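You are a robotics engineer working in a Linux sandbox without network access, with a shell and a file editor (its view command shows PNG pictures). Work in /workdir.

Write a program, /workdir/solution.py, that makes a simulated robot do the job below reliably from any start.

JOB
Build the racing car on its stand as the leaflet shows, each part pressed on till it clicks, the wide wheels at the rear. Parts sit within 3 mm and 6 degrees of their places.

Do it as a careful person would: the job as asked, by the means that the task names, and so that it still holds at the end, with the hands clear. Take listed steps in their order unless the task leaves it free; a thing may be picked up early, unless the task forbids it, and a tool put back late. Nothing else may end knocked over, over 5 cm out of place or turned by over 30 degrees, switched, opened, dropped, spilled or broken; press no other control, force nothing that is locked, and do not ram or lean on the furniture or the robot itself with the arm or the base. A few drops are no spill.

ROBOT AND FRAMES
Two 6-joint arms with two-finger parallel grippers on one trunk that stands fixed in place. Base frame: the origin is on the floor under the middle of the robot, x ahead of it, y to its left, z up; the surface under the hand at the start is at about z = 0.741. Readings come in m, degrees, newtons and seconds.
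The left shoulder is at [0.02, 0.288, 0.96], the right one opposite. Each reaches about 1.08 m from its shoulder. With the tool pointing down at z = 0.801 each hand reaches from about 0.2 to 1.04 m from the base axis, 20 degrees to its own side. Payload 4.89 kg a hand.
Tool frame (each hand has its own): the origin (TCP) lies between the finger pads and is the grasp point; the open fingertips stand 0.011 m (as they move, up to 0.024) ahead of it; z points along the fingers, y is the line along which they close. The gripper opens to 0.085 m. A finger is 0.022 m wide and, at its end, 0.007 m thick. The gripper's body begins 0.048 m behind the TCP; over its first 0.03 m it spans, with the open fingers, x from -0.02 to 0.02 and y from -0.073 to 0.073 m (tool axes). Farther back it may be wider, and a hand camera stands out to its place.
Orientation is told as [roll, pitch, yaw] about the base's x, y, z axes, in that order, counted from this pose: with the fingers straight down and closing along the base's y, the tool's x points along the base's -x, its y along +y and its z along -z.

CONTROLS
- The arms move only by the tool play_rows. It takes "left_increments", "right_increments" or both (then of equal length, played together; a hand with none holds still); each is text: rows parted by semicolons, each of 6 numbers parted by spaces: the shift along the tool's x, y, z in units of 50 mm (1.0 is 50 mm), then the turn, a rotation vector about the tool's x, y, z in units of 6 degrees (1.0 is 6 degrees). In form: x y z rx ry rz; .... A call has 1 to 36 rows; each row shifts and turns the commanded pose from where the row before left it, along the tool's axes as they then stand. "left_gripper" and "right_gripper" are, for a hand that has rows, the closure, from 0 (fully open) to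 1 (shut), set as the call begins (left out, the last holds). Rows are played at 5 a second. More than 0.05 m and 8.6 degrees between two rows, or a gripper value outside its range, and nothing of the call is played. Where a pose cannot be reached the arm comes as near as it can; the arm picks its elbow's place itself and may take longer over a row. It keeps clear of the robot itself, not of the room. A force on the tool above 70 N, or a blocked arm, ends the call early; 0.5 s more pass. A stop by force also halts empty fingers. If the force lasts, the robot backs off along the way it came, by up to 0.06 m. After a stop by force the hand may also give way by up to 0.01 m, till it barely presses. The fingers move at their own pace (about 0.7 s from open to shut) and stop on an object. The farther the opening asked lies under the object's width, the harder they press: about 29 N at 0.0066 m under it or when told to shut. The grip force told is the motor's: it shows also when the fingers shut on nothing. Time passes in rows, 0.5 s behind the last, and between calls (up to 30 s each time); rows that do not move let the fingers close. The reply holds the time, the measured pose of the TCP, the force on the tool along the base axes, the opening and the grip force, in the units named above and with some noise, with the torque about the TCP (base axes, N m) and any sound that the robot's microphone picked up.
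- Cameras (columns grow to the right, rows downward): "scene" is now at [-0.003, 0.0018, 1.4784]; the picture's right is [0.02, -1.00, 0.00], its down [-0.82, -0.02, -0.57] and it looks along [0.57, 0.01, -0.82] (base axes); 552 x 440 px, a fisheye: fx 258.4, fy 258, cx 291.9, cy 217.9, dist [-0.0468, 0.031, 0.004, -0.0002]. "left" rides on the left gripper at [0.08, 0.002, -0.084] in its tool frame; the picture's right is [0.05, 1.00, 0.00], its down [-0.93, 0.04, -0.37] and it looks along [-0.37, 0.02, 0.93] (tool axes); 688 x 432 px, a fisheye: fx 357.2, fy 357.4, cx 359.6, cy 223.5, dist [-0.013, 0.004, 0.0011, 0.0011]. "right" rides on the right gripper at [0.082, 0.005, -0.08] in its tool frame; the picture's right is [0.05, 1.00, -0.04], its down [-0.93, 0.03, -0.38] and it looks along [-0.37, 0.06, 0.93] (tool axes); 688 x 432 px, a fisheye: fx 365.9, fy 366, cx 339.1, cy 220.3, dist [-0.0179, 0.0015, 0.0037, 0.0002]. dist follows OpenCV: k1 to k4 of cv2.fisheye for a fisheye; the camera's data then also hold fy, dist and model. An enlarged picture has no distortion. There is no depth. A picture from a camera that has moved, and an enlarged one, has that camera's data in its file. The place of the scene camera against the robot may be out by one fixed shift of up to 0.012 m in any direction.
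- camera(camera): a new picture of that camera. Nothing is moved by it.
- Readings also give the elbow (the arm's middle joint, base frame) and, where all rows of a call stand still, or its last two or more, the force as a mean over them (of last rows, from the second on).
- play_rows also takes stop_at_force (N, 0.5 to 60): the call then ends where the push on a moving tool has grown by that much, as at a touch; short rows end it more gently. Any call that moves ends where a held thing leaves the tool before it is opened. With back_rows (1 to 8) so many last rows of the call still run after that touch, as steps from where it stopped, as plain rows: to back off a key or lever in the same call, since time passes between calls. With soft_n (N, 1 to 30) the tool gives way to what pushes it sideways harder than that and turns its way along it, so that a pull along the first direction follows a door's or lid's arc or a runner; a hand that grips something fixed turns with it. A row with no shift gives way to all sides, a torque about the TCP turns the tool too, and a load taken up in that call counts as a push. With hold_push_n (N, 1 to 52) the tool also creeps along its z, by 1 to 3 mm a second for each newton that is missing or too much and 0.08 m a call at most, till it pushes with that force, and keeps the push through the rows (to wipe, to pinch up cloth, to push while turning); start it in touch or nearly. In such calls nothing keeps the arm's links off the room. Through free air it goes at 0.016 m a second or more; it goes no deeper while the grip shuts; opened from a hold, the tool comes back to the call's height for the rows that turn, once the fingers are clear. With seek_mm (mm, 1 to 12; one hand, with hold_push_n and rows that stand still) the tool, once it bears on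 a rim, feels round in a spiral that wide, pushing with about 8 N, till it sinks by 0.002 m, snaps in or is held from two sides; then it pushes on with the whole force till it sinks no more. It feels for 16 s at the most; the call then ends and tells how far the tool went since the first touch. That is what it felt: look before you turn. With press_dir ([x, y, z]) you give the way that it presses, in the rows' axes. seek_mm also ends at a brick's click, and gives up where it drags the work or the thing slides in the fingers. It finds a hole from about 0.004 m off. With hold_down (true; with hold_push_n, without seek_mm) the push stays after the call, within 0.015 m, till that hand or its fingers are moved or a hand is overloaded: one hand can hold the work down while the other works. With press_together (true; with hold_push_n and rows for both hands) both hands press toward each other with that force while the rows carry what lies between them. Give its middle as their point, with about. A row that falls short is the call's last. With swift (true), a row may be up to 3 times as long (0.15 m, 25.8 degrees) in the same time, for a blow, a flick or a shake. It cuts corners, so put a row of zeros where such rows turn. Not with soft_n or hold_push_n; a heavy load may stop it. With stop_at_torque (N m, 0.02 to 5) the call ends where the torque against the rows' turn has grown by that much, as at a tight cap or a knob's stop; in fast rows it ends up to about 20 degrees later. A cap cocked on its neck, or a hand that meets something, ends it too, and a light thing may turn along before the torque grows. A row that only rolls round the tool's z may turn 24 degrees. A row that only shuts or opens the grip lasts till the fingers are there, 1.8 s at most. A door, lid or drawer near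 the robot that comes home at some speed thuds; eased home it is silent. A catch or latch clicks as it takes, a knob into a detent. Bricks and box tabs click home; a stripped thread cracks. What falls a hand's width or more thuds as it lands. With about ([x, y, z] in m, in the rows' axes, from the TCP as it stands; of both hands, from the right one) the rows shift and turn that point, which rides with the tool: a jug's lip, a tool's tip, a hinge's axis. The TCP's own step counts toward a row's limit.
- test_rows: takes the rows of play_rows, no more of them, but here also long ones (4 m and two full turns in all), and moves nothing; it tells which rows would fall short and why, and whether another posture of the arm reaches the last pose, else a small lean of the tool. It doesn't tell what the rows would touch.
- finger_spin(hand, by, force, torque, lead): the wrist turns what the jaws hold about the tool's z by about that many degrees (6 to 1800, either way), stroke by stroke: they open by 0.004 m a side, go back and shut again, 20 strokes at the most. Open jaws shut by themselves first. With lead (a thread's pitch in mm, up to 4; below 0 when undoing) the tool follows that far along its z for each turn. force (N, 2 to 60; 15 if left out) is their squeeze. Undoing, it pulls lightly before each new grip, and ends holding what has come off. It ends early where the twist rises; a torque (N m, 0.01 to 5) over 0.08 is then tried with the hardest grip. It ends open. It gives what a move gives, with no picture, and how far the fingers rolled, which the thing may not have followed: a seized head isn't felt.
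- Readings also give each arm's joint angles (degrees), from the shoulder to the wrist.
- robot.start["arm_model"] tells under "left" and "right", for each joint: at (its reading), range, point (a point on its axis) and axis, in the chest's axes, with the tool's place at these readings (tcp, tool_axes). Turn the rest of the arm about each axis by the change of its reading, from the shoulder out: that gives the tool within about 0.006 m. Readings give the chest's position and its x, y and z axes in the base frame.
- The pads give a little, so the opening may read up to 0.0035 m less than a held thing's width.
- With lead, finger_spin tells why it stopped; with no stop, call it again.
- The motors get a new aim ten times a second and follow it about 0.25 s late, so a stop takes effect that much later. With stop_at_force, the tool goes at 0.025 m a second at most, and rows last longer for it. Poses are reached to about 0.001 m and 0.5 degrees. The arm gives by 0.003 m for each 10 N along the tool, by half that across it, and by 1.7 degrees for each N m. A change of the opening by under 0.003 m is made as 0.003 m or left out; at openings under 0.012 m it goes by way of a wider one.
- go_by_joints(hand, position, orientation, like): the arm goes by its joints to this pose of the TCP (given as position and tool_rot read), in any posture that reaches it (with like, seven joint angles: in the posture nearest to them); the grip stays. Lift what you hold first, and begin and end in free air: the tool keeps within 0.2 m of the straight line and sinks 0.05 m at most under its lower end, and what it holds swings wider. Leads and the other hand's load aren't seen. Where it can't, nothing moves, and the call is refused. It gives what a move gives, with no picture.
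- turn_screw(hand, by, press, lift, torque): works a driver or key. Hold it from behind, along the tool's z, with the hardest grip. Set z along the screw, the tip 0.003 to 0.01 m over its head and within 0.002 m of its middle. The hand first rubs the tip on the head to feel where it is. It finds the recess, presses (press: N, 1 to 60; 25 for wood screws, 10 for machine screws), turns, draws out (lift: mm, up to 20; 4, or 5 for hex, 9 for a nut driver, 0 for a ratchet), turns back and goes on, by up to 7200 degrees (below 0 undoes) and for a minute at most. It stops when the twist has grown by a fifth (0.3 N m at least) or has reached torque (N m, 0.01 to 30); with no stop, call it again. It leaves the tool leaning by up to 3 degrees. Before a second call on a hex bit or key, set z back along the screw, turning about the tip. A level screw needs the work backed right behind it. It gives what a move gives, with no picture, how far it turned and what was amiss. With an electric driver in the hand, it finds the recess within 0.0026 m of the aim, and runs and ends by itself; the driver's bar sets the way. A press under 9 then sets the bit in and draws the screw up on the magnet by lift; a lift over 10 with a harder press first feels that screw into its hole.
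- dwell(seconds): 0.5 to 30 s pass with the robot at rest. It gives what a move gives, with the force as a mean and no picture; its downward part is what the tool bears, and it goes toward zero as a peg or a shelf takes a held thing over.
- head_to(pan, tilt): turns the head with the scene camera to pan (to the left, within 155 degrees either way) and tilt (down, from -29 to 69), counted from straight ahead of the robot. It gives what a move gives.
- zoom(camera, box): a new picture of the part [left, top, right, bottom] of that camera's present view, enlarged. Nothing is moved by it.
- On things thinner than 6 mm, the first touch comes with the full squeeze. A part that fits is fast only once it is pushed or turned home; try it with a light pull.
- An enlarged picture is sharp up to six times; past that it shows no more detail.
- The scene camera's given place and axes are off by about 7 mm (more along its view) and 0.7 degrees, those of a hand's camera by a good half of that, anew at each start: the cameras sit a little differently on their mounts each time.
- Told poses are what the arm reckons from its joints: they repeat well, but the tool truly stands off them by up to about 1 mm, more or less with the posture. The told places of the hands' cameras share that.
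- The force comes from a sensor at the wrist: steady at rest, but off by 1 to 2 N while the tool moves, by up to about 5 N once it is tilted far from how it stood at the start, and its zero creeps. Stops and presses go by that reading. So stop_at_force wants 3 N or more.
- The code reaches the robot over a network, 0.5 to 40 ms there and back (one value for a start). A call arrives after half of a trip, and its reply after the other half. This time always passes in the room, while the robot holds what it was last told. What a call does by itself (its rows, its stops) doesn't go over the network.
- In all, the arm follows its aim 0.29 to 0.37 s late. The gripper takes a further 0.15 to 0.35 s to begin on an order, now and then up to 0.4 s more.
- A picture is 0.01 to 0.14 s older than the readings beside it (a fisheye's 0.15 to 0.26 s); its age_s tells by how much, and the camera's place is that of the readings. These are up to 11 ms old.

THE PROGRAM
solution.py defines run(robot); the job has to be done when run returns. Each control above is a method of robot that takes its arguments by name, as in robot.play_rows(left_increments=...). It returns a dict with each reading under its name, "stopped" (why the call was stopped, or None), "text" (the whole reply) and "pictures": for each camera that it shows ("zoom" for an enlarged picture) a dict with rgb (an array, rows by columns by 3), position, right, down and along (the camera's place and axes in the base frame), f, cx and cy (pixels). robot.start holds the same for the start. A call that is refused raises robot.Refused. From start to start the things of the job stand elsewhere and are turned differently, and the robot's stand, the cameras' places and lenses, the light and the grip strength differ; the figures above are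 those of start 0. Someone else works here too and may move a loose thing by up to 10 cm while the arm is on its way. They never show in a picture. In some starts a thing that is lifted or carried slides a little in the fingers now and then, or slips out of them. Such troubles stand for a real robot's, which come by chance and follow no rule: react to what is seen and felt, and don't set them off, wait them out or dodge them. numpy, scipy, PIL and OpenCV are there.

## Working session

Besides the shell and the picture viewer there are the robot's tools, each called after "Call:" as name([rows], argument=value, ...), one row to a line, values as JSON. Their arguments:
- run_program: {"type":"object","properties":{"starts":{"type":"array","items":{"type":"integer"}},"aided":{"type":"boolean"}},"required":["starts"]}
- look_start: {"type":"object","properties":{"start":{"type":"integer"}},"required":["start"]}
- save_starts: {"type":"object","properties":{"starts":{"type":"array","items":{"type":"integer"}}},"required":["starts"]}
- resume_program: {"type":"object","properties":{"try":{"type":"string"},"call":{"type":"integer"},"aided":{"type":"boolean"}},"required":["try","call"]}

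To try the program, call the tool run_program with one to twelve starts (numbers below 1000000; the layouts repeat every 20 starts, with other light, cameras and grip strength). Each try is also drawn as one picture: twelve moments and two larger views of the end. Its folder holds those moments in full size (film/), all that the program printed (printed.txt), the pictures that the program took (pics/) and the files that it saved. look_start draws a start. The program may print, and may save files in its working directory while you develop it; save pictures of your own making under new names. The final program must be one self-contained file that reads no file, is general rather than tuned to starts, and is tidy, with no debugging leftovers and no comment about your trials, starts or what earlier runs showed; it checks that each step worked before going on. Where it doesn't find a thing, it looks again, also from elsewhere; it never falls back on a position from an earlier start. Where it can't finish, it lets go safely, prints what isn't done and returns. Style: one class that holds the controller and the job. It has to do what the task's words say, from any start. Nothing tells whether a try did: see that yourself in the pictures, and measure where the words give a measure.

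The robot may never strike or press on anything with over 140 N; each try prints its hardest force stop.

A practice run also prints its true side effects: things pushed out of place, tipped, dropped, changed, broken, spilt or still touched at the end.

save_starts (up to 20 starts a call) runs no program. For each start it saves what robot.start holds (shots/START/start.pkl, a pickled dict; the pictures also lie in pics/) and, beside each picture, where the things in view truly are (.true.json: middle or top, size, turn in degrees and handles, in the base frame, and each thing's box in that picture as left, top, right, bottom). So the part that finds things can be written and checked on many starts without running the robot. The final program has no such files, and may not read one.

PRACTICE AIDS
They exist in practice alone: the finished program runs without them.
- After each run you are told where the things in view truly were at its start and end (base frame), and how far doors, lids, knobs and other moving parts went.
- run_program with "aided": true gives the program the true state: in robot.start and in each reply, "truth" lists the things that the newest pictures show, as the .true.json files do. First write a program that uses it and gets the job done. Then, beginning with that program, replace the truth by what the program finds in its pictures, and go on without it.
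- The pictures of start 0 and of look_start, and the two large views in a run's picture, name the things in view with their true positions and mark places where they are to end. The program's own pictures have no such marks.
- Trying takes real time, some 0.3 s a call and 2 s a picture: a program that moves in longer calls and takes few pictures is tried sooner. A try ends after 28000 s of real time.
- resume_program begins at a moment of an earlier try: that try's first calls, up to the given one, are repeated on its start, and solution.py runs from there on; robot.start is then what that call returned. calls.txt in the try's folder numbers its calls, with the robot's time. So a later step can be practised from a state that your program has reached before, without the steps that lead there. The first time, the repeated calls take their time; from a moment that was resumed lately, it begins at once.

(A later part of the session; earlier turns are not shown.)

```bash
cd /workdir && ls src dev && wc -l src/* && cat src/a_*.py src/b_*.py
```

```text
dev:
base.py
build.sh
cal.pkl
col.pkl
collect.py
debug.py
ed.py
feel.py
fitshape.py
go_search.sh
lg
lib.py
mini.py
mont.py
o1
pm.py
rect.py
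replay.py
state.pkl
summ.py
t_board.py
t_cal.py
t_check.py
t_col.py
t_find.py
t_paint.py
t_plan.py
t_search.py
t_survey.py
t_tmp.py
t_true.py
tiles.py
true.pkl
truth.py
x_probe.py

src:
a_geom.py
b_models.py
c_vision.py
c_vision2.py
d_arm.py
e_motion.py
f_seeing.py
g_job.py
   245 src/a_geom.py
   219 src/b_models.py
   210 src/c_vision.py
   289 src/c_vision2.py
   189 src/d_arm.py
   183 src/e_motion.py
   244 src/f_seeing.py
   560 src/g_job.py
  2139 total
"""Builds the racing car kit on its stand.

Lengths are in millimetres, angles in radians, and poses are 4 x 4 matrices.
Every thing is known as a set of convex solids. Their edges are matched to the
pictures to find its pose, and their surfaces keep the hands clear of it.
"""
from contextlib import suppress
from functools import lru_cache
from itertools import product
from types import SimpleNamespace as Record

import cv2
import numpy as np
from numpy.lib.stride_tricks import sliding_window_view
from numpy.linalg import inv, norm
from scipy.linalg import block_diag
from scipy.spatial import ConvexHull, KDTree
from scipy.spatial.distance import cdist
from scipy.spatial.transform import Rotation

X, Y, Z = np.eye(3)
DEG = np.pi / 180


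# ---------------------------------------------------------------- poses

def unit(v):
    v = np.asarray(v, float)
    return v / np.maximum(norm(v, axis=-1, keepdims=True), 1e-12)


def frame(place=(0, 0, 0), axes=np.eye(3)):
    pose = np.eye(4)
    pose[:3, :3], pose[:3, 3] = axes, place
    return pose


def turn(vector):
    return frame(axes=cv2.Rodrigues(np.asarray(vector, float))[0])


def turn_of(pose):
    return Rotation.from_matrix(pose[:3, :3]).as_rotvec()


def carry(pose, points):
    return points @ pose[:3, :3].T + pose[:3, 3]


def nudge(step):
    """The pose for six numbers: a shift and a rotation vector."""
    return frame(step[:3]) @ turn(step[3:6])


def step_of(pose):
    return np.r_[pose[:3, 3], turn_of(pose)]


def heading(angle):
    return np.array([np.cos(angle), np.sin(angle), 0.0])


def across(axis):
    """Two unit vectors square to the axis and to each other."""
    first = unit(np.cross(Y if abs(axis[1]) < 0.9 * norm(axis) else Z, axis))
    return first, np.cross(unit(axis), first)


# ---------------------------------------------------------------- shapes

def solid(paint, points, rounding=0.0, seen=1.0):
    """The hull of the points, grown by the rounding; seen weighs its edges."""
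    return Record(paint=paint, points=np.array(points, float), rounding=rounding, seen=seen)


def box(paint, xs, ys, zs, rounding=0.0, seen=1.0):
    spans = [(-s, s) if np.isscalar(s) else sorted(s) for s in (xs, ys, zs)]
    corners = product(*[(low + rounding, high - rounding) for low, high in spans])
    return solid(paint, list(corners), rounding, seen)


def mirrored(paint, points, rounding=0.0, seen=1.0):
    return solid(paint, [(x, s * y, z) for x, y, z in points for s in (-1, 1)], rounding, seen)


def ring(centre, axis, radius, count):
    u, v = across(np.asarray(axis, float))
    angles = np.arange(count)[:, None] * 2 * np.pi / count
    return np.asarray(centre) + radius * (np.cos(angles) * u + np.sin(angles) * v)


def lathed(paint, foot, axis, profile, count=12, seen=1.0):
    rings = [ring(foot + height * axis, axis, radius, count) for radius, height in profile]
    return solid(paint, np.vstack(rings), 0.0, seen)


def rods(paint, path, radius, seen=1.0):
    path = np.array(path, float)
    return [solid(paint, np.vstack([ring(p, b - a, 0.01, 3) for p in (a, b)]), radius, seen)
            for a, b in zip(path, path[1:])]


def facets(piece):
    """A solid's bounding planes, and its edges as ends and face normals."""
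    hull = ConvexHull(piece.points)
    edges, bevels = [], []
    for i, neighbours in enumerate(hull.neighbors):
        for k, j in enumerate(neighbours):
            first, second = hull.equations[i, :3], hull.equations[j, :3]
            if i < j and first @ second < 0.99999:
                a, b = piece.points[np.delete(hull.simplices[i], k)]
                edges.append((a, b, first, second))
                if piece.rounding > 0.6:
                    bevels.append(np.r_[unit(first + second), -unit(first + second) @ a])
    planes = np.unique(np.round(np.vstack([hull.equations] + bevels), 5) + 0.0, axis=0)
    return planes - [0, 0, 0, piece.rounding], edges


def skin(piece, spacing):
    """Evenly spread points on a solid's faces, each with its normal."""
    hull = ConvexHull(piece.points)
    corners = piece.points[hull.simplices]
    sides = corners[:, 1:] - corners[:, :1]
    areas = np.cumsum(norm(np.cross(sides[:, 0], sides[:, 1]), axis=1)) / 2
    order = np.arange(int(areas[-1] / spacing ** 2)) + 0.5
    face = np.searchsorted(areas, order * spacing ** 2)
    share = order[:, None] * [0.7548777, 0.5698403] % 1
    share = np.where(share.sum(1, keepdims=True) > 1, 1 - share, share)
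    normals = hull.equations[face, :3]
    points = corners[face, 0] + np.einsum('nk,nkd->nd', share, sides[face])
    return np.hstack([points + piece.rounding * normals, normals])


def shape(pieces, scale=1.0, spacing=1.5):
    """Samples a set of solids for matching, sight lines and clearances."""
    pieces = [solid(p.paint, p.points * scale, p.rounding * scale, p.seen) for p in pieces]
    planes, lines, faces = [], [], []
    for index, piece in enumerate(pieces):
        bounds, edges = facets(piece)
        planes.append(bounds)
        for a, b, first, second in edges:
            length = norm(b - a)
            if length > 0.45:
                count = max(1, round(length / spacing))
                crease = -0.4 < first @ second < 0.82
                sharp = crease * (1.0 if piece.rounding < 0.6 else 0.15)
                row = np.r_[unit(b - a), first, second, piece.rounding, sharp,
                            piece.seen * length / count, index]
                points = a + (np.arange(count)[:, None] + 0.5) / count * (b - a)
                lines.append(np.hstack([points, np.tile(row, (count, 1))]))
        points = skin(piece, 1.4 * spacing)
        faces.append(np.c_[points, np.full(len(points), index)])
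    lines, faces = np.vstack(lines), np.vstack(faces)

    def exposed(points, owner):
        buried = np.zeros(len(points), bool)
        for index, bounds in enumerate(planes):
            buried |= (owner != index) & ((points @ bounds[:, :3].T + bounds[:, 3]).max(1) < 0)
        return ~buried

    outward = unit(lines[:, 6:9] + lines[:, 9:12])
    rim = lines[:, :3] + lines[:, 12:13] * outward
    keep = exposed(rim + 0.05 * outward, lines[:, 15])
    lines, rim = lines[keep], rim[keep]
    faces = faces[exposed(faces[:, :3] + 0.05 * faces[:, 3:6], faces[:, 6])]
    centres = np.array([(p.points.min(0) + p.points.max(0)) / 2 for p in pieces])
    cloud = np.vstack([rim, faces[:, :3]])
    middle = (cloud.min(0) + cloud.max(0)) / 2
    return Record(
        planes=planes, centres=centres, middle=middle, radius=norm(cloud - middle, axis=1).max(),
        reaches=np.array([norm(p.points - c, axis=1).max() + p.rounding
                          for p, c in zip(pieces, centres)]),
        at=lines[:, :3], tangent=lines[:, 3:6], first=lines[:, 6:9], second=lines[:, 9:12],
        rounding=lines[:, 12], sharp=lines[:, 13], weight=lines[:, 14],
        owner=lines[:, 15].astype(int), rim=rim, cloud=cloud,
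        spots=faces[:, :3], normals=faces[:, 3:6], spot_owner=faces[:, 6].astype(int),
        coarse=cloud[np.unique((cloud // 3) @ [1, 1e3, 1e6], return_index=True)[1]],
        corners=np.vstack([p.points for p in pieces]),
        paints=[p.paint for p in pieces], sketches={})


def hidden(model, points, eyes, owner=None):
    """Which sight lines from the points to the eyes the model cuts, in its own frame."""
    rays = eyes - points
    ways = unit(rays)
    ahead = ways @ model.centres.T - np.sum(ways * points, 1)[:, None]
    apart = (np.sum(points ** 2, 1)[:, None] - 2 * points @ model.centres.T
             + np.sum(model.centres ** 2, 1) - np.maximum(ahead, 0) ** 2)
    near = apart < model.reaches ** 2
    if owner is not None:
        near[np.arange(len(points)), owner] = False
    cut = np.zeros(len(points), bool)
    for index in np.flatnonzero(near.any(0)):
        rows = np.flatnonzero(near[:, index] & ~cut)
        planes = model.planes[index]
        height = planes[:, :3] @ points[rows].T + planes[:, 3:] + 0.03
        slope = planes[:, :3] @ rays[rows].T + 1e-9
        when = -height / slope
        enters = np.where(slope < 0, when, 0).max(0, initial=0)
        cut[rows] = enters < np.where(slope > 0, when, 1).min(0, initial=1)
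    return cut


def contour(model, eye):
    """Edge samples that face the eye: their numbers, places and weights."""
    rays = eye - model.at
    first = np.einsum('nd,nd->n', rays, model.first) > 0
    second = np.einsum('nd,nd->n', rays, model.second) > 0
    outline = first != second
    weight = model.weight * np.where(outline, 1.0, 0.5 * first * model.sharp)
    rows = np.flatnonzero(weight > 0)
    side = unit(np.cross(model.tangent[rows], rays[rows]))
    side *= np.sign(np.sum(side * (model.first[rows] + model.second[rows]), 1))[:, None]
    points = np.where(outline[rows, None], model.at[rows] + model.rounding[rows, None] * side,
                      model.rim[rows])
    return rows, points, weight[rows]


def gap(model, pose, points, least=25.0):
    """How near the points come to a model, if nearer than the least given."""
    local = carry(inv(pose), points)
    squares = (local ** 2).sum(1)
    for planes, centre, reach in zip(model.planes, model.centres, model.reaches):
        near = local[squares - 2 * local @ centre + centre @ centre < (reach + max(least, 0)) ** 2]
        least = (planes[:, :3] @ near.T + planes[:, 3:]).max(0).min(initial=least)
    return least


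def rests(model, is_round=False):
    """The poses in which a model lies still on z = 0, the most upright first."""
    hull = ConvexHull(model.cloud)
    corners = model.cloud[hull.vertices] - model.spots.mean(0)
    ups = []
    for up in sorted(-hull.equations[:, :3], key=lambda up: -(corners @ up).min()):
        known = any(abs(up[2] - old[2]) < 0.1 if is_round else up @ old > 0.94 for old in ups)
        if not known:
            tipped = unit(ring(up, up, 0.07, 16))
            if (corners @ tipped.T).min(0).max() < (corners @ up).min() + 0.03:
                ups.append(up)
    poses = []
    for up in sorted(ups, key=lambda up: abs(up[2]) if is_round else -up[2]):
        up = np.array([norm(up[:2]), 0, up[2]]) if is_round else up
        pose = frame(axes=np.array([*across(up), up])) @ frame(-model.middle)
        poses.append(frame(-carry(pose, model.cloud)[:, 2].min() * Z) @ pose)
    return poses


# ---------------------------------------------------------------- the kit
# Nominal sizes; their common scale is measured. The car's x points to its rear
# and its z up from the stand's foot. A part has the car's axes and its origin
# between its holes; a wheel's z points outward along its axle.

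BOARD = np.array([170.0, 415.0])
BOARD_THICKNESS = 12.0
OPEN = 85
PAINTS = {  # hues against the board's own, and how widely they scatter
    'grey': ([-0.34, -0.02, -0.1], [0.08, 0.04, 0.3]),
    'slate': ([-0.26, -0.03, -0.66], [0.11, 0.04, 0.28]),
    'black': ([-0.33, -0.03, -1.18], [0.11, 0.05, 0.38]),
    'steel': ([-0.08, -0.01, -0.33], [0.14, 0.03, 0.24]),
    'green': ([0.04, 0.39, -0.86], [0.22, 0.17, 0.28]),
    'yellow': ([-1.08, 0.31, -0.3], [0.2, 0.11, 0.27]),
    'gold': ([-1.12, 0.23, -0.85], [0.22, 0.1, 0.32]),
    'tan': ([-1.06, 0.01, -0.66], [0.2, 0.1, 0.28]),
    'red': ([-1.12, -0.3, -0.66], [0.18, 0.18, 0.25]),
}
FRONT_AXLE, REAR_AXLE, HUB_FACE = -84, 106, 54
FOOTING = -97, 113  # a push that aims beyond this stretch of the stand tips the car


def pegs(paint, places):
    profile = [(2.4, 0), (2.4, 5.8), (1.3, 7)]
    return [lathed(paint, np.array(place), Z, profile, 10) for place in places]


def holes(places):
    return [lathed('black', np.array([x, y, 0]), Z, [(2.8, -0.1), (2.8, 0.2)], seen=2)
            for x, y in places]


def chassis():
    outline = [(-144, 16), (-130, 20.4), (-95, 24.9), (-51, 27), (100, 27), (145, 17)]
    pieces = [mirrored('grey', [(x, y, z) for x, y in outline for z in (30, 36)]),
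              box('black', (-107, 126), 28.5, (0, 14), 2, seen=0.2),
              box('grey', (-98, -66.3), 12, (35, 48), 2.5)]
    pieces += pegs('grey', [(x, 0, 36) for x in (0, 24, 63, 91, 112, 134)])
    for s in (-1, 1):
        pairs = [(-114, 7), (-54, 14), (-39, 11), (44, 13)]
        pieces += pegs('grey', [(x, s * y, 36) for x, y in pairs])
        pieces.append(box('green', (-47, 36), (23 * s, 27 * s), (30, 58), 1))
        for x in (FRONT_AXLE, REAR_AXLE):
            pieces.append(box('black', (x - 7.8, x + 7.8), (39.2 * s, 53.8 * s), (34.3, 49.7), 0.4))
            wishbone = [(x - 13, 25 * s, 36), (x, 41 * s, 42), (x + 13, 25 * s, 36)]
            pieces += rods('steel', wishbone, 1.2, seen=0)
    return pieces


def radiator():
    return ([box('tan', 5.9, 13, (0, 8), 0.3), box('tan', 6, 12.9, (8, 14.8), 1)]
            + holes([(0, -7), (0, 7)]))


def seat():
    back = [(10.2, 17.9, 10), (20.3, 17.9, 10), (15, 18, 42), (20.1, 18, 42)]
    return [box('tan', 22, 20, (0, 8.2), 0.3), box('tan', (-22, 20), 20, (8, 11.3), 1.5),
            mirrored('tan', back, 2)]


def dashboard():
    panel = [(x, y, z) for x in (-6.6, 3.3) for y, z in [(20.5, 8.5), (20.5, 25.6), (11.9, 32.4)]]
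    steering = ring((13, 0, 21), X, 11.1, 14)
    dials = [lathed('grey', np.array([3.8, y, 26]), X, [(r, -0.1), (r, 0.2)])
             for y, r in [(0, 4), (11, 3), (-11, 3)]]
    return ([box('black', 7, 21, (0, 8), 0.3), mirrored('black', panel, 0.5)] + dials
            + rods('red', [*steering, steering[0]], 1.4, seen=0.5))


def hoop():
    half = [(0, 18, 8), (0, 17.4, 45.5), (0, 8.6, 61.5)]
    tube = half + [(0, 0, 63)] + [(x, -y, z) for x, y, z in half[::-1]]
    return ([box('steel', 6.4, 22, (0, 10.8), 0.5), box('steel', 6, 17.1, (6, 44.5), 1)]
            + rods('steel', tube, 2.2))


def engine():
    block = [(x, y, z) for x in (-22.3, 22.3) for y, z in [(14.7, 8.5), (22.5, 20.5), (22.2, 27.5)]]
    covers = [box('red', 21.9, (13.2 * s, 22.9 * s), (28, 32.8), 1.2) for s in (-1, 1)]
    return ([box('grey', 22.9, 15, (0, 8), 0.3), mirrored('grey', block, 0.5)] + covers
            + pegs('grey', [(-11, 0, 28), (11, 0, 28)]))


def intake():
    trumpets = [lathed('gold', np.array([x, y, 0]), Z, [(2.2, 15), (3.7, 23.7), (3.7, 24)], 10, 0.3)
                for x in (-15, -5, 5, 15) for y in (-6, 6)]
    return [box('gold', 20, 11.4, (0, 15), 0.3)] + trumpets


def gearbox():
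    return ([box('slate', 21, 14, (0, 8.2), 0.3), box('slate', 21, 14, (8, 20), 1.6),
             box('slate', (-21, -11), 14, (19, 28), 2.5)]
            + pegs('slate', [(-1, 0, 20), (13, 0, 20)]))


def wing():
    blade = [(-16.3, 43.5, 34.6), (-16.3, 43.5, 40.7), (15.5, 43.5, 36.5), (15.5, 43.5, 43.1)]
    plate = [(-16.9, 32), (-16.9, 42.8), (6.2, 47.9), (17.8, 47.9), (17.8, 32.1)]
    ends = [solid('green', [(x, s * y, z) for x, z in plate for y in (44.1, 46)]) for s in (-1, 1)]
    return [box('black', 14, 13, (0, 8), 0.3), box('black', 11.1, 5, (7, 36), 1),
            mirrored('yellow', blade, 1)] + ends


def nose():
    sections = [(-90, 16.3, 16.1), (-76, 20.3, 20.2), (-41, 24.7, 25), (6, 26.9, 27.9)]
    shell = [(x, w * np.cos(a) ** 0.6, h * np.sin(a) ** 0.6)
             for x, w, h in sections for a in np.linspace(0, np.pi / 2, 9)]
    stripe = [(x, y * w, z * h + 0.1) for x, w, h in sections
              for y, z in [(0.383, 0.96), (0.383, 0.988), (0.19, 1), (0, 1)]]
    return [mirrored('green', shell), mirrored('yellow', stripe)]


def wheel(paint, radius, half):
    tyre = [(radius - 3, -half), (radius, 3 - half), (radius, half - 3), (radius - 3, half)]
    hub = [(15.2, -half - 0.2), (14.5, half + 0.2)]
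    axle = [(2.45, half), (2.45, half + 9), (1.45, half + 10)]
    return [lathed('black', 0 * Z, Z, tyre, 36), lathed(paint, 0 * Z, Z, hub, 24, seen=0.6),
            lathed('grey', 0 * Z, -Z, axle, seen=3)]


def diameters(width):
    return [(heading(angle * DEG), (0, 0, 0), width, 0) for angle in (90, 75, 105, 60, 120)]


def kind(pieces, jaws, twins=1, ups=(Z,)):
    """jaws: closing axis, middle of the grip, width and cost of each way to hold a part.

    twins: how many turns about z leave it the same. ups: what mostly points up as it lies.
    """
    twins = [turn(2 * np.pi * k / twins * Z) for k in range(twins)]
    return Record(pieces=pieces, jaws=jaws, round=len(twins) > 2, twins=twins,
                  ups=[carry(twin, up) for twin in twins for up in ups])


KIT = {
    'chassis': kind(chassis(), [(Y, (6, 0, 50), 56, 0)]),
    'nose': kind(nose(), [(Y, (-8, 0, 10), 53, 0), (Y, (-30, 0, 10), 50.5, 2),
                          (Z, (-20, 0, 13.3), 26.6, 1)]),
    'wing': kind(wing(), [(X, (-0.4, 0, 39), 33.8, 0), (Y, (4, 0, 16), 10, 1),
                          (Y, (0, 0, 6), 26, 2), (Z, (0, 0, 21.8), 43.6, 1)], 1, [X, Z]),
    'engine': kind(engine(), [(Y, (0, 0, 25), 46, 0), (X, (0, 0, 20), 45.7, 2),
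                              (Z, (0, 0, 17), 34, 2)], 2),
    'rear wheel': kind(wheel('gold', 27.95, 13), diameters(55.9), 24, [X]),
    'front wheel': kind(wheel('steel', 24.9, 9.5), diameters(49.8), 24, [X]),
    'dashboard': kind(dashboard(), [(X, (3.65, 0, 21), 21.5, 0), (Y, (-1.5, 0, 17), 42, 0),
                                    (Z, (-1.5, 0, 16.4), 32.9, 1)], 1, [X, Z]),
    'seat': kind(seat(), [(Y, (16, 0, 33), 40, 0.5), (Y, (4, 0, 10), 40, 0),
                          (X, (0, 0, 5), 44, 2), (Z, (17, 0, 22), 44, 2)]),
    'intake': kind(intake(), [(Y, (0, 0, 11), 22.8, 0), (X, (0, 0, 9), 40, 1),
                              (Z, (0, 0, 12), 24, 3)], 2),
    'gearbox': kind(gearbox(), [(Y, (0, 0, 12), 28, 0), (X, (0, 0, 11), 42, 1),
                                (Z, (-8, 0, 14), 28, 2)]),
    'radiator': kind(radiator(), [(Y, (0, 0, 8), 26, 0), (X, (0, 0, 8), 12, 1),
                                  (Z, (0, 0, 7.4), 14.8, 1)], 2, [X, Z]),
    'hoop': kind(hoop(), [(Y, (0, 0, 36), 39.5, 0), (X, (0, 0, 30), 12, 0.5),
                          (Y, (0, 0, 5), 44, 1), (Z, (0, 0, 32.6), 65.2, 2)], 2),
}
LEAFLET = [
    ('radiator', (-114, 0, 36)),
    ('seat', (12, 0, 36)), ('dashboard', (-39, 0, 36)),
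    ('engine', (77, 0, 36)), ('hoop', (44, 0, 36)),
    ('intake', (77, 0, 64)), ('gearbox', (123, 0, 36)),
    ('wing', (129, 0, 56)), ('nose', (-54, 0, 36)),
    ('rear wheel', (REAR_AXLE, -67, 42)), ('front wheel', (FRONT_AXLE, -63.5, 42)),
    ('rear wheel', (REAR_AXLE, 67, 42)), ('front wheel', (FRONT_AXLE, 63.5, 42)),
]


def part_of(name, scale, place=(0, 0, 0)):
    """A part of the kit with its seat on the car. Where it lies isn't known yet."""
    part = Record(**vars(KIT[name]), name=name, model=shape(KIT[name].pieces, scale),
                  pose=None, last_seen=None, mounted=False, mistakes=[], grips=None, firm_pushes=0)
    part.lies = rests(part.model, part.round)[:1 if name == 'chassis' else None]
    part.jaws = [(axis, scale * np.array(centre), scale * width, cost)
                 for axis, centre, width, cost in part.jaws]
    side = np.sign(place[1])
    part.seat = frame(scale * np.array(place), np.c_[Z, side * X, side * Y] if side else np.eye(3))
    return part


def fingertip(opening):
    """How far the fingertips stand ahead of the TCP."""
    return np.sqrt(57.5 ** 2 - (opening / 2 - 5.7) ** 2) - 33.0


def fingers(opening):
    tip, pieces = fingertip(opening), []
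    pad = [(6.25 + 4.7 * np.cos(a), 4.7 - 4.7 * np.sin(a)) for a in np.linspace(0, np.pi / 2, 5)]
    back = [(6, 6.25), (11.6, 6.25), (13.6, 11.15), (13.6, 39), (6, 39)]
    for s in (-1, 1):
        layers = [[(x, y, z) for x, z in pad + [(10.95, 37.4)] for y in layer]
                  for layer in [(0.05, 1.55), (1.55, 6.65)]]
        for points in layers + [[(6.8, y, z) for y, z in back]]:
            pieces.append(solid('black', [(k * x, s * (opening / 2 + y), tip - z)
                                          for x, y, z in points for k in (-1, 1)]))
    return pieces


@lru_cache(maxsize=None)
def gripper(opening, camera=True):
    """An envelope of the hand, for an opening in whole millimetres."""
    tip, half, wide = fingertip(opening), opening / 2, 63 + 12 * opening / 85
    pieces = [lathed('black', 0 * Z, -Z, [(40, 100), (44, 290)]),
              box('black', (-57, 0), 24, (-122, -81))]
    if camera:
        pieces += [box('black', (58, 106), 24, (-124, -76)), box('black', (0, 80), 20, (-132, -98))]
    for s in (-1, 1):
        back = [(half + 6, tip - 6), (half + 12, tip - 6), (half + 14, tip - 11),
                (half + 14, tip - 39), (half + 6, tip - 39)]
        links = [(half + 1, tip - 39), (half + 16, tip - 39), (half + 33, tip - 55), (wide, -75),
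                 (wide, -98), (0, -98), (0, -48)]
        pad = product([(8.5, 0), (11, 2.5), (11, 38)], (-1, 1), (half, half + 7.5))
        pieces += [solid('black', [(k * x, s * y, tip - z) for (x, z), k, y in pad]),
                   solid('black', [(x, s * y, z) for x in (-7, 7) for y, z in back]),
                   solid('black', [(x, s * y, z) for x in (-20, 20) for y, z in links])]
    return shape(pieces, spacing=9)
```

```bash
cd /workdir && cat src/d_*.py src/e_*.py
```

```text
# ---------------------------------------------------------------- arms

SIDE = {'left': 1, 'right': -1}
OTHER = {'left': 'right', 'right': 'left'}
UPPER_ARM, FOREARM, WRIST_ASIDE, WRIST_ALONG, TOOL_LENGTH = 425.0, 392.0, 134.0, 100.0, 242.0
TOOL_DOWN = np.diag([-1.0, 1.0, -1.0])


def shoulder(hand):
    return np.array([60.0, 420.0 * SIDE[hand], 960.0])


def nearer_hand(place):
    return 'left' if place[1] > 0 else 'right'


def wrist_axes(hand, place, way):
    """The wrist's middle, the arm's azimuth and the axis of the last joint but one."""
    wrist = place - TOOL_LENGTH * way
    dx, dy, _ = wrist - shoulder(hand)
    azimuth = np.arctan2(dy, dx) + SIDE[hand] * np.arcsin(min(1, WRIST_ASIDE / np.hypot(dx, dy)))
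    return wrist, azimuth, unit(np.cross(way, heading(azimuth + np.pi / 2)))


def posture(hand, pose):
    """How the arm stands with its tool at this pose, and whether it can."""
    way = pose[:3, 2]
    wrist, azimuth, axis = wrist_axes(hand, pose[:3, 3], way)
    out, aside = heading(azimuth), heading(azimuth + np.pi / 2)
    knuckle = wrist - WRIST_ALONG * axis - shoulder(hand)
    span = np.hypot(knuckle @ out, knuckle[2])
    bend = np.arccos(np.clip((span ** 2 - UPPER_ARM ** 2 - FOREARM ** 2)
                             / (2 * UPPER_ARM * FOREARM), -1, 1))
    lean = (np.arctan2(knuckle @ out, knuckle[2])
            - np.arctan2(FOREARM * np.sin(bend), UPPER_ARM + FOREARM * np.cos(bend)))
    roll = np.arctan2(-axis @ pose[:3, 1], -axis @ pose[:3, 0])
    inward = -SIDE[hand] * aside
    elbow = shoulder(hand) + UPPER_ARM * (np.sin(lean) * out + np.cos(lean) * Z)
    knuckle = knuckle + shoulder(hand)
    chain = [shoulder(hand) + 138 * inward, elbow + 138 * inward, elbow,
             knuckle - 145 * inward, knuckle, wrist, wrist - 25 * way, pose[:3, 3] - 100 * way]
    fine = (18 * DEG < bend < 150 * DEG and -60 * DEG < lean < 100 * DEG
            and abs(way @ aside) < np.sin(66 * DEG) and abs(roll) < 170 * DEG)
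    return Record(fine=fine, roll=roll, bend=bend, chain=np.array(chain))


def rolled(hand, place, way, roll):
    """The tool's pose from its place, its direction and the last joint's angle."""
    back = -wrist_axes(hand, place, way)[2]
    return frame(place, np.array([back, np.cross(way, back), way]).T) @ turn(-roll * Z)


def between(hand, start, goal, stride=45.0):
    """Poses along a straight line that never wind the wrist past its end."""
    rolls = posture(hand, start).roll, posture(hand, goal).roll
    count = max(1, int(np.ceil(norm(goal[:3, 3] - start[:3, 3]) / stride)),
                int(np.ceil(abs(rolls[1] - rolls[0]) / (8 * DEG))))
    while True:
        poses = []
        for share in np.linspace(0, 1, count + 1):
            blend = (1 - share) * start + share * goal
            roll = (1 - share) * rolls[0] + share * rolls[1]
            poses.append(rolled(hand, blend[:3, 3], unit(blend[:3, 2]), roll))
        widest = max(norm(turn_of(inv(a) @ b)) for a, b in zip(poses, poses[1:]))
        if widest < 8.4 * DEG or count > 150:
            return poses[1:]
        count = int(np.ceil(count * widest / (8 * DEG)))


def through(hand, corners, stride):
    return [pose for a, b in zip(corners, corners[1:]) for pose in between(hand, a, b, stride)]


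def arms_apart(hand, pose, other):
    """The least distance between the two arms' centre lines."""
    chains = posture(hand, pose).chain, posture(OTHER[hand], other).chain
    return cdist(*[np.linspace(c[:-1], c[1:], 9).reshape(-1, 3) for c in chains]).min()


def slant(poses):
    """How far tools lean from straight down."""
    return np.arccos(np.clip(-poses[..., 2, 2], -1, 1))


def line(start, shift, stride):
    count = max(1, int(np.ceil(norm(shift) / stride)))
    return [frame(shift * k / count) @ start for k in range(1, count + 1)]


# ---------------------------------------------------------------- grips

PAD = 11.0
FLIPS = np.eye(4), turn(np.pi * Z)
PUSH_AT = np.array([-2.0, 0.0, 0.0])
SLIDING = [0.5, 0.3, 2, DEG, 8 * DEG, DEG]  # how a part moves between the pads; z is downhill
HOVER = 13.0  # how far off its seat a part is lined up
FEELING = [(0, 0)] + [radius * heading(angle * DEG)[:2] for radius in (1.7, 3.0)
                      for angle in (0, 180, 90, 270, 45, 225, 135, 315)]


def cover(aside, behind):
    """How securely a pad covers points that lie aside of its middle and behind its tip: 0 to 1."""
    outside = np.hypot(np.maximum(abs(aside) - (PAD - 5), 0), np.maximum(5 - behind, 0))
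    return np.maximum(1 - outside / 5, 0) * (behind < 36)


def grips_of(part):
    """The ways to hold a part: tool poses in its frame, fingertip corners, widths and costs.

    The grips of one family differ only by a small shift.
    """
    aside, deep = np.mgrid[-10:11:1, -9:19:1.5].reshape(2, -1, 1)
    grips = []
    for family, (jaw, angle) in enumerate(product(part.jaws, range(0, 360, 15))):
        axis, centre, width, cost = jaw
        way = carry(turn(angle * DEG * axis), across(axis)[0])
        base = frame(centre, np.c_[np.cross(axis, way), axis, way])
        x, y, z = carry(inv(base), part.model.cloud).T
        faces = [abs(side * y - width / 2) < 1.3 for side in (-1, 1)]
        touch = np.minimum(*[cover(x[face] - aside, deep - z[face]).sum(1) for face in faces])
        proud = (abs(y) > width / 2 + 1.2) & (abs(y) < width / 2 + 20)
        blocked = ((abs(x[proud] - aside) < PAD + 1.5) & (z[proud] < deep + 1.5)).any(1)
        corners = np.array([(k * x, s * (width / 2 + 9), z) for k in (-1, 1) for s in (-1, 1)
                            for x, z in [(PAD - 2.5, 0), (PAD, -2.5)]])
        for k in np.flatnonzero((touch > 1) & ~blocked):
            tip = base @ frame([aside[k, 0], 0, deep[k, 0]])
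            grips.append((tip @ frame(-fingertip(width - 2) * Z), carry(tip, corners), width,
                          cost + 17 / np.sqrt(min(touch[k], 60)) + 0.15 * abs(aside[k, 0])
                          + 0.06 * abs(deep[k, 0] - 10.5), family))
    poses, corners, widths, costs, families = map(np.array, zip(*grips))
    return Record(poses=poses, corners=corners, widths=widths, costs=costs,
                  families=[np.flatnonzero(families == family) for family in np.unique(families)])


def strain(grips, pose, heights):
    """What each grip costs on a part at this pose, by its slant and its room over the ground."""
    leaning, room = slant(pose @ grips.poses), heights(carry(pose, grips.corners)).min(1)
    return np.where((leaning < 62 * DEG) & (room > 1.3), 6 * leaning ** 2 + tightness(room), np.inf)


def cheapest(costs, count):
    """Indices of the finite costs in rising order, thinned out more and more as they rise."""
    finite = np.isfinite(costs).sum()
    ranks = np.unique((np.arange(count) / count) ** 2 * finite // 1).astype(int)[:finite]
    return costs.argsort(kind='stable')[ranks]


def tightness(room):
    return 5 / np.maximum(room, 0.1)


def turnovers(part):
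    """For each way that a part lies, how often it must be put down to stand upright."""
    usable = np.array([np.isfinite(strain(part.grips, lie, lambda p: p[..., 2]))
                       for lie in part.lies])
    counts = np.r_[0, np.full(len(usable) - 1, np.inf)]
    for _ in usable:
        counts = np.minimum(counts, np.where(usable @ usable.T, counts + 1, np.inf).min(1))
    return counts


def way_out(move):
    """How far the hand must draw back from its grip to be clear of the part."""
    return fingertip(move.width) - carry(inv(move.grip), move.part.model.rim)[:, 2].min() + 14


def pushers(point, way, side=Z):
    """Poses in which shut fingers, leaning toward the side, bear on a point with a rounded corner."""
    if side[2] > 0.5:
        angles = product((0, 20, -20, 40, -40), (82, 68, 50))
    else:
        angles = [(0, 0), *product((0, 180), (15, 30))]
    poses = []
    for swing, lean in angles:
        upright = frame(point - 4.7 * way, np.c_[side, np.cross(way, side), way])
        corner = frame([-6.25 * (lean > 0), 0, 4.7 - fingertip(0)])
        poses += [upright @ turn(swing * DEG * Z) @ turn(-lean * DEG * Y) @ corner @ flip
                  for flip in FLIPS]
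    return sorted(poses, key=slant)


def proudness(part, car):
    """How far a part that is on its pegs or in its hub stands off its seat; else infinite."""
    off = min((step_of(inv(car @ part.seat) @ part.pose @ twin) for twin in part.twins),
              key=lambda step: norm(step[3:]))
    straight = norm(off[3:5 if part.round else 6]) < 8 * DEG
    return off[2] if straight and norm(off[:2]) < 2.5 and abs(off[2]) < 5.5 else np.inf


# ---------------------------------------------------------------- the job

class CarBuilder:
    """Finds the kit and presses its parts onto the chassis in the leaflet's order.

    A step that didn't work raises RuntimeError; the part is then looked for and tried anew.
    """

    def __init__(self, robot):
        self.robot, self.state = robot, robot.start
        self.lenses = robot.start['pictures']
        self.mounts = {hand: inv(self.tool(hand)) @ camera_pose(self.lenses[hand]) for hand in SIDE}
        self.corrections = dict.fromkeys(SIDE, np.eye(4))
        self.held = dict.fromkeys(SIDE)
        self.ground_hues = {}
        self.board = self.car = None
        self.parts, self.leaflet, self.bumps = [], [], np.zeros((0, 3))
        self.scale, self.clicked = 0.96, False

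    # ------------------------------------------------------------ readings and rows

    def tool(self, hand):
        turned = Rotation.from_euler('xyz', self.state[f'{hand}_tool_rot'], degrees=True)
        return frame(1000 * np.array(self.state[f'{hand}_position']), turned.as_matrix() @ TOOL_DOWN)

    def width(self, hand):
        return 1000 * self.state[f'{hand}_gripper_width']

    def force(self, hand):
        return np.array(self.state[f'{hand}_ft_force'])

    def play(self, paths, rest=0, openings=(), **options):
        """Leads each hand through its poses, and tells whether the move was stopped."""
        count, rows = max(map(len, paths.values())) + rest, {}
        for hand, path in paths.items():
            poses = [self.tool(hand), *path]
            poses += poses[-1:] * (count - len(path))
            steps = [step_of(inv(a) @ b) / np.repeat([50, 6 * DEG], 3)
                     for a, b in zip(poses, poses[1:])]
            rows[hand] = [' '.join(f'{value:.5f}' for value in step) for step in steps]
        for hand in openings:
            options[f'{hand}_gripper'] = float(np.clip(1 - openings[hand] / OPEN, 0, 1))
        for first in range(0, count, 36):
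            orders = {f'{hand}_increments': '; '.join(rows[hand][first:first + 36]) for hand in rows}
            self.state = self.robot.play_rows(**orders, **options)
            sounds = self.state['text'].partition('heard:')[2].partition('\n')[0]
            self.clicked |= 'snap' in sounds or 'click' in sounds
            if self.state['stopped']:
                return True
        return False

    def open_to(self, hand, opening, wait=0):
        rows = 3 + wait + int(abs(opening - self.width(hand)) / 20)
        self.play({hand: []}, rows, {hand: opening})

    def shift(self, hand, shift, stride, **options):
        return self.play({hand: line(self.tool(hand), shift, stride)}, **options)

    def settle(self, hand, goal, tolerance=0.6, point=0 * Z):
        """Goes the short way to a pose, so that this point of the tool's frame comes out right.

        The motors' aim moves in whole millimetres, so the corrections do too. A jolt can feel
        like a touch, so a touch counts only if a slower move ends in it again.
        """
        stopped = False
        for count in range(6):
            start = self.tool(hand)
            askew = norm(turn_of(inv(start) @ goal)) > (0.5 + 0.2 * count + 0.1 * tolerance) * DEG
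            turned = frame(start[:3, 3], goal[:3, :3]) if askew else start
            miss = carry(goal, point) - carry(turned, point)
            if not askew and abs(miss).max() < tolerance + 0.05 * count:
                return
            step, slowly = step_of(inv(start) @ frame(miss.round()) @ turned), stopped
            rows = 1 + int(max(norm(miss) / 3.3, norm(step[3:]) / 0.06) * (2.5 if slowly else 1))
            shares = np.sin(np.linspace(0, np.pi / 2, rows + 1)[1:]) ** 2
            stopped = self.play({hand: [start @ nudge(share * step) for share in shares]}, rest=2,
                                stop_at_force=8)
            self.check_hold(hand)
            if stopped and slowly:
                if norm(carry(goal, point) - carry(self.tool(hand), point)) > 2.5:
                    raise RuntimeError('the hand met something')
                return
        if norm(carry(goal, point) - carry(self.tool(hand), point)) > tolerance + 1.5:
            raise RuntimeError('the hand fell short of its pose')

    def check_hold(self, hand):
        held = self.held[hand]
        if held and self.width(hand) < held.width - min(6, held.width / 2):
            held.part.pose, self.held[hand] = self.tool(hand) @ inv(held.grip), None
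            if held.part is not self.car:
                self.forget(held.part)
            raise RuntimeError('it slipped out of the fingers')

    # ------------------------------------------------------------ keeping clear

    def things(self, *but):
        """All that stands at a known place."""
        but += tuple(held.part for held in self.held.values() if held)
        loose = [part for part in self.parts if not part.mounted]
        return [thing for thing in [*self.leaflet, self.car, *loose]
                if thing and thing.pose is not None and not any(thing is b for b in but)]

    def cloud(self, *but):
        return np.vstack([self.bumps] + [carry(t.pose, t.model.coarse) for t in self.things(*but)])

    def heights(self, points):
        """How far points lie above the board or the table."""
        local = carry(inv(self.board.pose), points)
        return local[..., 2] + BOARD_THICKNESS * (abs(local[..., :2]) > self.board.half + 7).any(-1)

    def clearance(self, model, pose, cloud):
        return min(gap(model, pose, cloud), self.heights(carry(pose, model.rim)).min())

    def room(self, pose, opening, cloud):
        """How much room a hand has at this pose."""
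        return self.clearance(gripper(round(min(opening, OPEN))), pose, cloud)

    def parking(self, hand):
        return frame([400, 380 * SIDE[hand], 1060], TOOL_DOWN)

    def effort(self, hand, pose, other=None):
        """How awkward a pose is for the arm; infinite if it is out of reach or unsafe."""
        arm = posture(hand, pose)
        if not arm.fine:
            return np.inf
        wrist = carry(inv(self.board.pose), arm.chain[3:6])
        apart = arms_apart(hand, pose, self.parking(OTHER[hand]) if other is None else other)
        beyond = (abs(wrist[:, 1]) > self.board.half[1] + 150) & (abs(arm.chain[3:6, 1]) > 460)
        if (apart < 125 or wrist[:, 2].min() < 80 or wrist[:, 0].max() > self.board.half[0] + 150
                or beyond.any() or any(gap(t.model, t.pose, arm.chain[3:6], 70) < 70 for t in self.leaflet)):
            return np.inf
        return (26 * DEG / arm.bend) ** 4 + (arm.roll / (150 * DEG)) ** 4 + (170 / apart) ** 4

    def route(self, hand, goal, opening):
        """Two poses, over the hand and over its goal, and any detour, with a clear way between."""
        start, other, held = self.tool(hand), self.tool(OTHER[hand]), self.held[hand]
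        cloud = np.vstack([self.cloud(), carry(other, gripper(OPEN).coarse)])
        apart = min(130, *(arms_apart(hand, pose, other) - 15 for pose in (start, goal)))

        def clear(pose):
            if held and self.clearance(held.part.model, pose @ inv(held.grip), cloud) < 12:
                return False
            return self.room(pose, opening, cloud) > 14 and arms_apart(hand, pose, other) > apart

        def raised(level):
            return [frame(max(0, level - pose[2, 3]) * Z) @ pose for pose in (start, goal)]

        if not self.board:
            return [start, goal]
        lowest = np.median([start[2, 3], goal[2, 3], self.board.pose[2, 3] + 140])
        for lift, detour in sorted(product(range(0, 300, 15), (0, 120, 240)), key=sum):
            corners = raised(lowest + lift)
            if detour:
                farther = max(corners, key=lambda pose: pose[0, 3])
                corners.insert(1, frame(detour * SIDE[hand] * Y) @ farther)
            if all(map(clear, corners + through(hand, corners, 15))):
                return corners
        return raised(self.board.pose[2, 3] + 200)

    def travel(self, hand, goal, opening=None):
        """Takes a hand to a pose: up, across, and down with a feel for what it meets."""
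        corners = self.route(hand, goal, max(opening or 0, self.width(hand)))
        rise, sink = (corners[0] - self.tool(hand))[:3, 3], (goal - corners[-1])[:3, 3]
        stride = 18 if self.held[hand] else 40
        stopped = (rise.any() and self.shift(hand, rise, stride, rest=1)
                   or self.play({hand: through(hand, [self.tool(hand), *corners[1:]], stride)}, 3,
                                {} if opening is None else {hand: opening}))
        self.check_hold(hand)
        if stopped:
            raise RuntimeError('the hand was stopped on its way')
        if sink.any():
            self.settle(hand, frame((self.tool(hand) - goal)[2, 3] * Z) @ goal, 2)
        self.settle(hand, goal, 6)

    def park(self, hand):
        if norm(step_of(inv(self.tool(hand)) @ self.parking(hand))) > 10:
            self.travel(hand, self.parking(hand))

    def go(self, hand, goal, opening=None):
        self.park(OTHER[hand])
        self.travel(hand, goal, opening)
```

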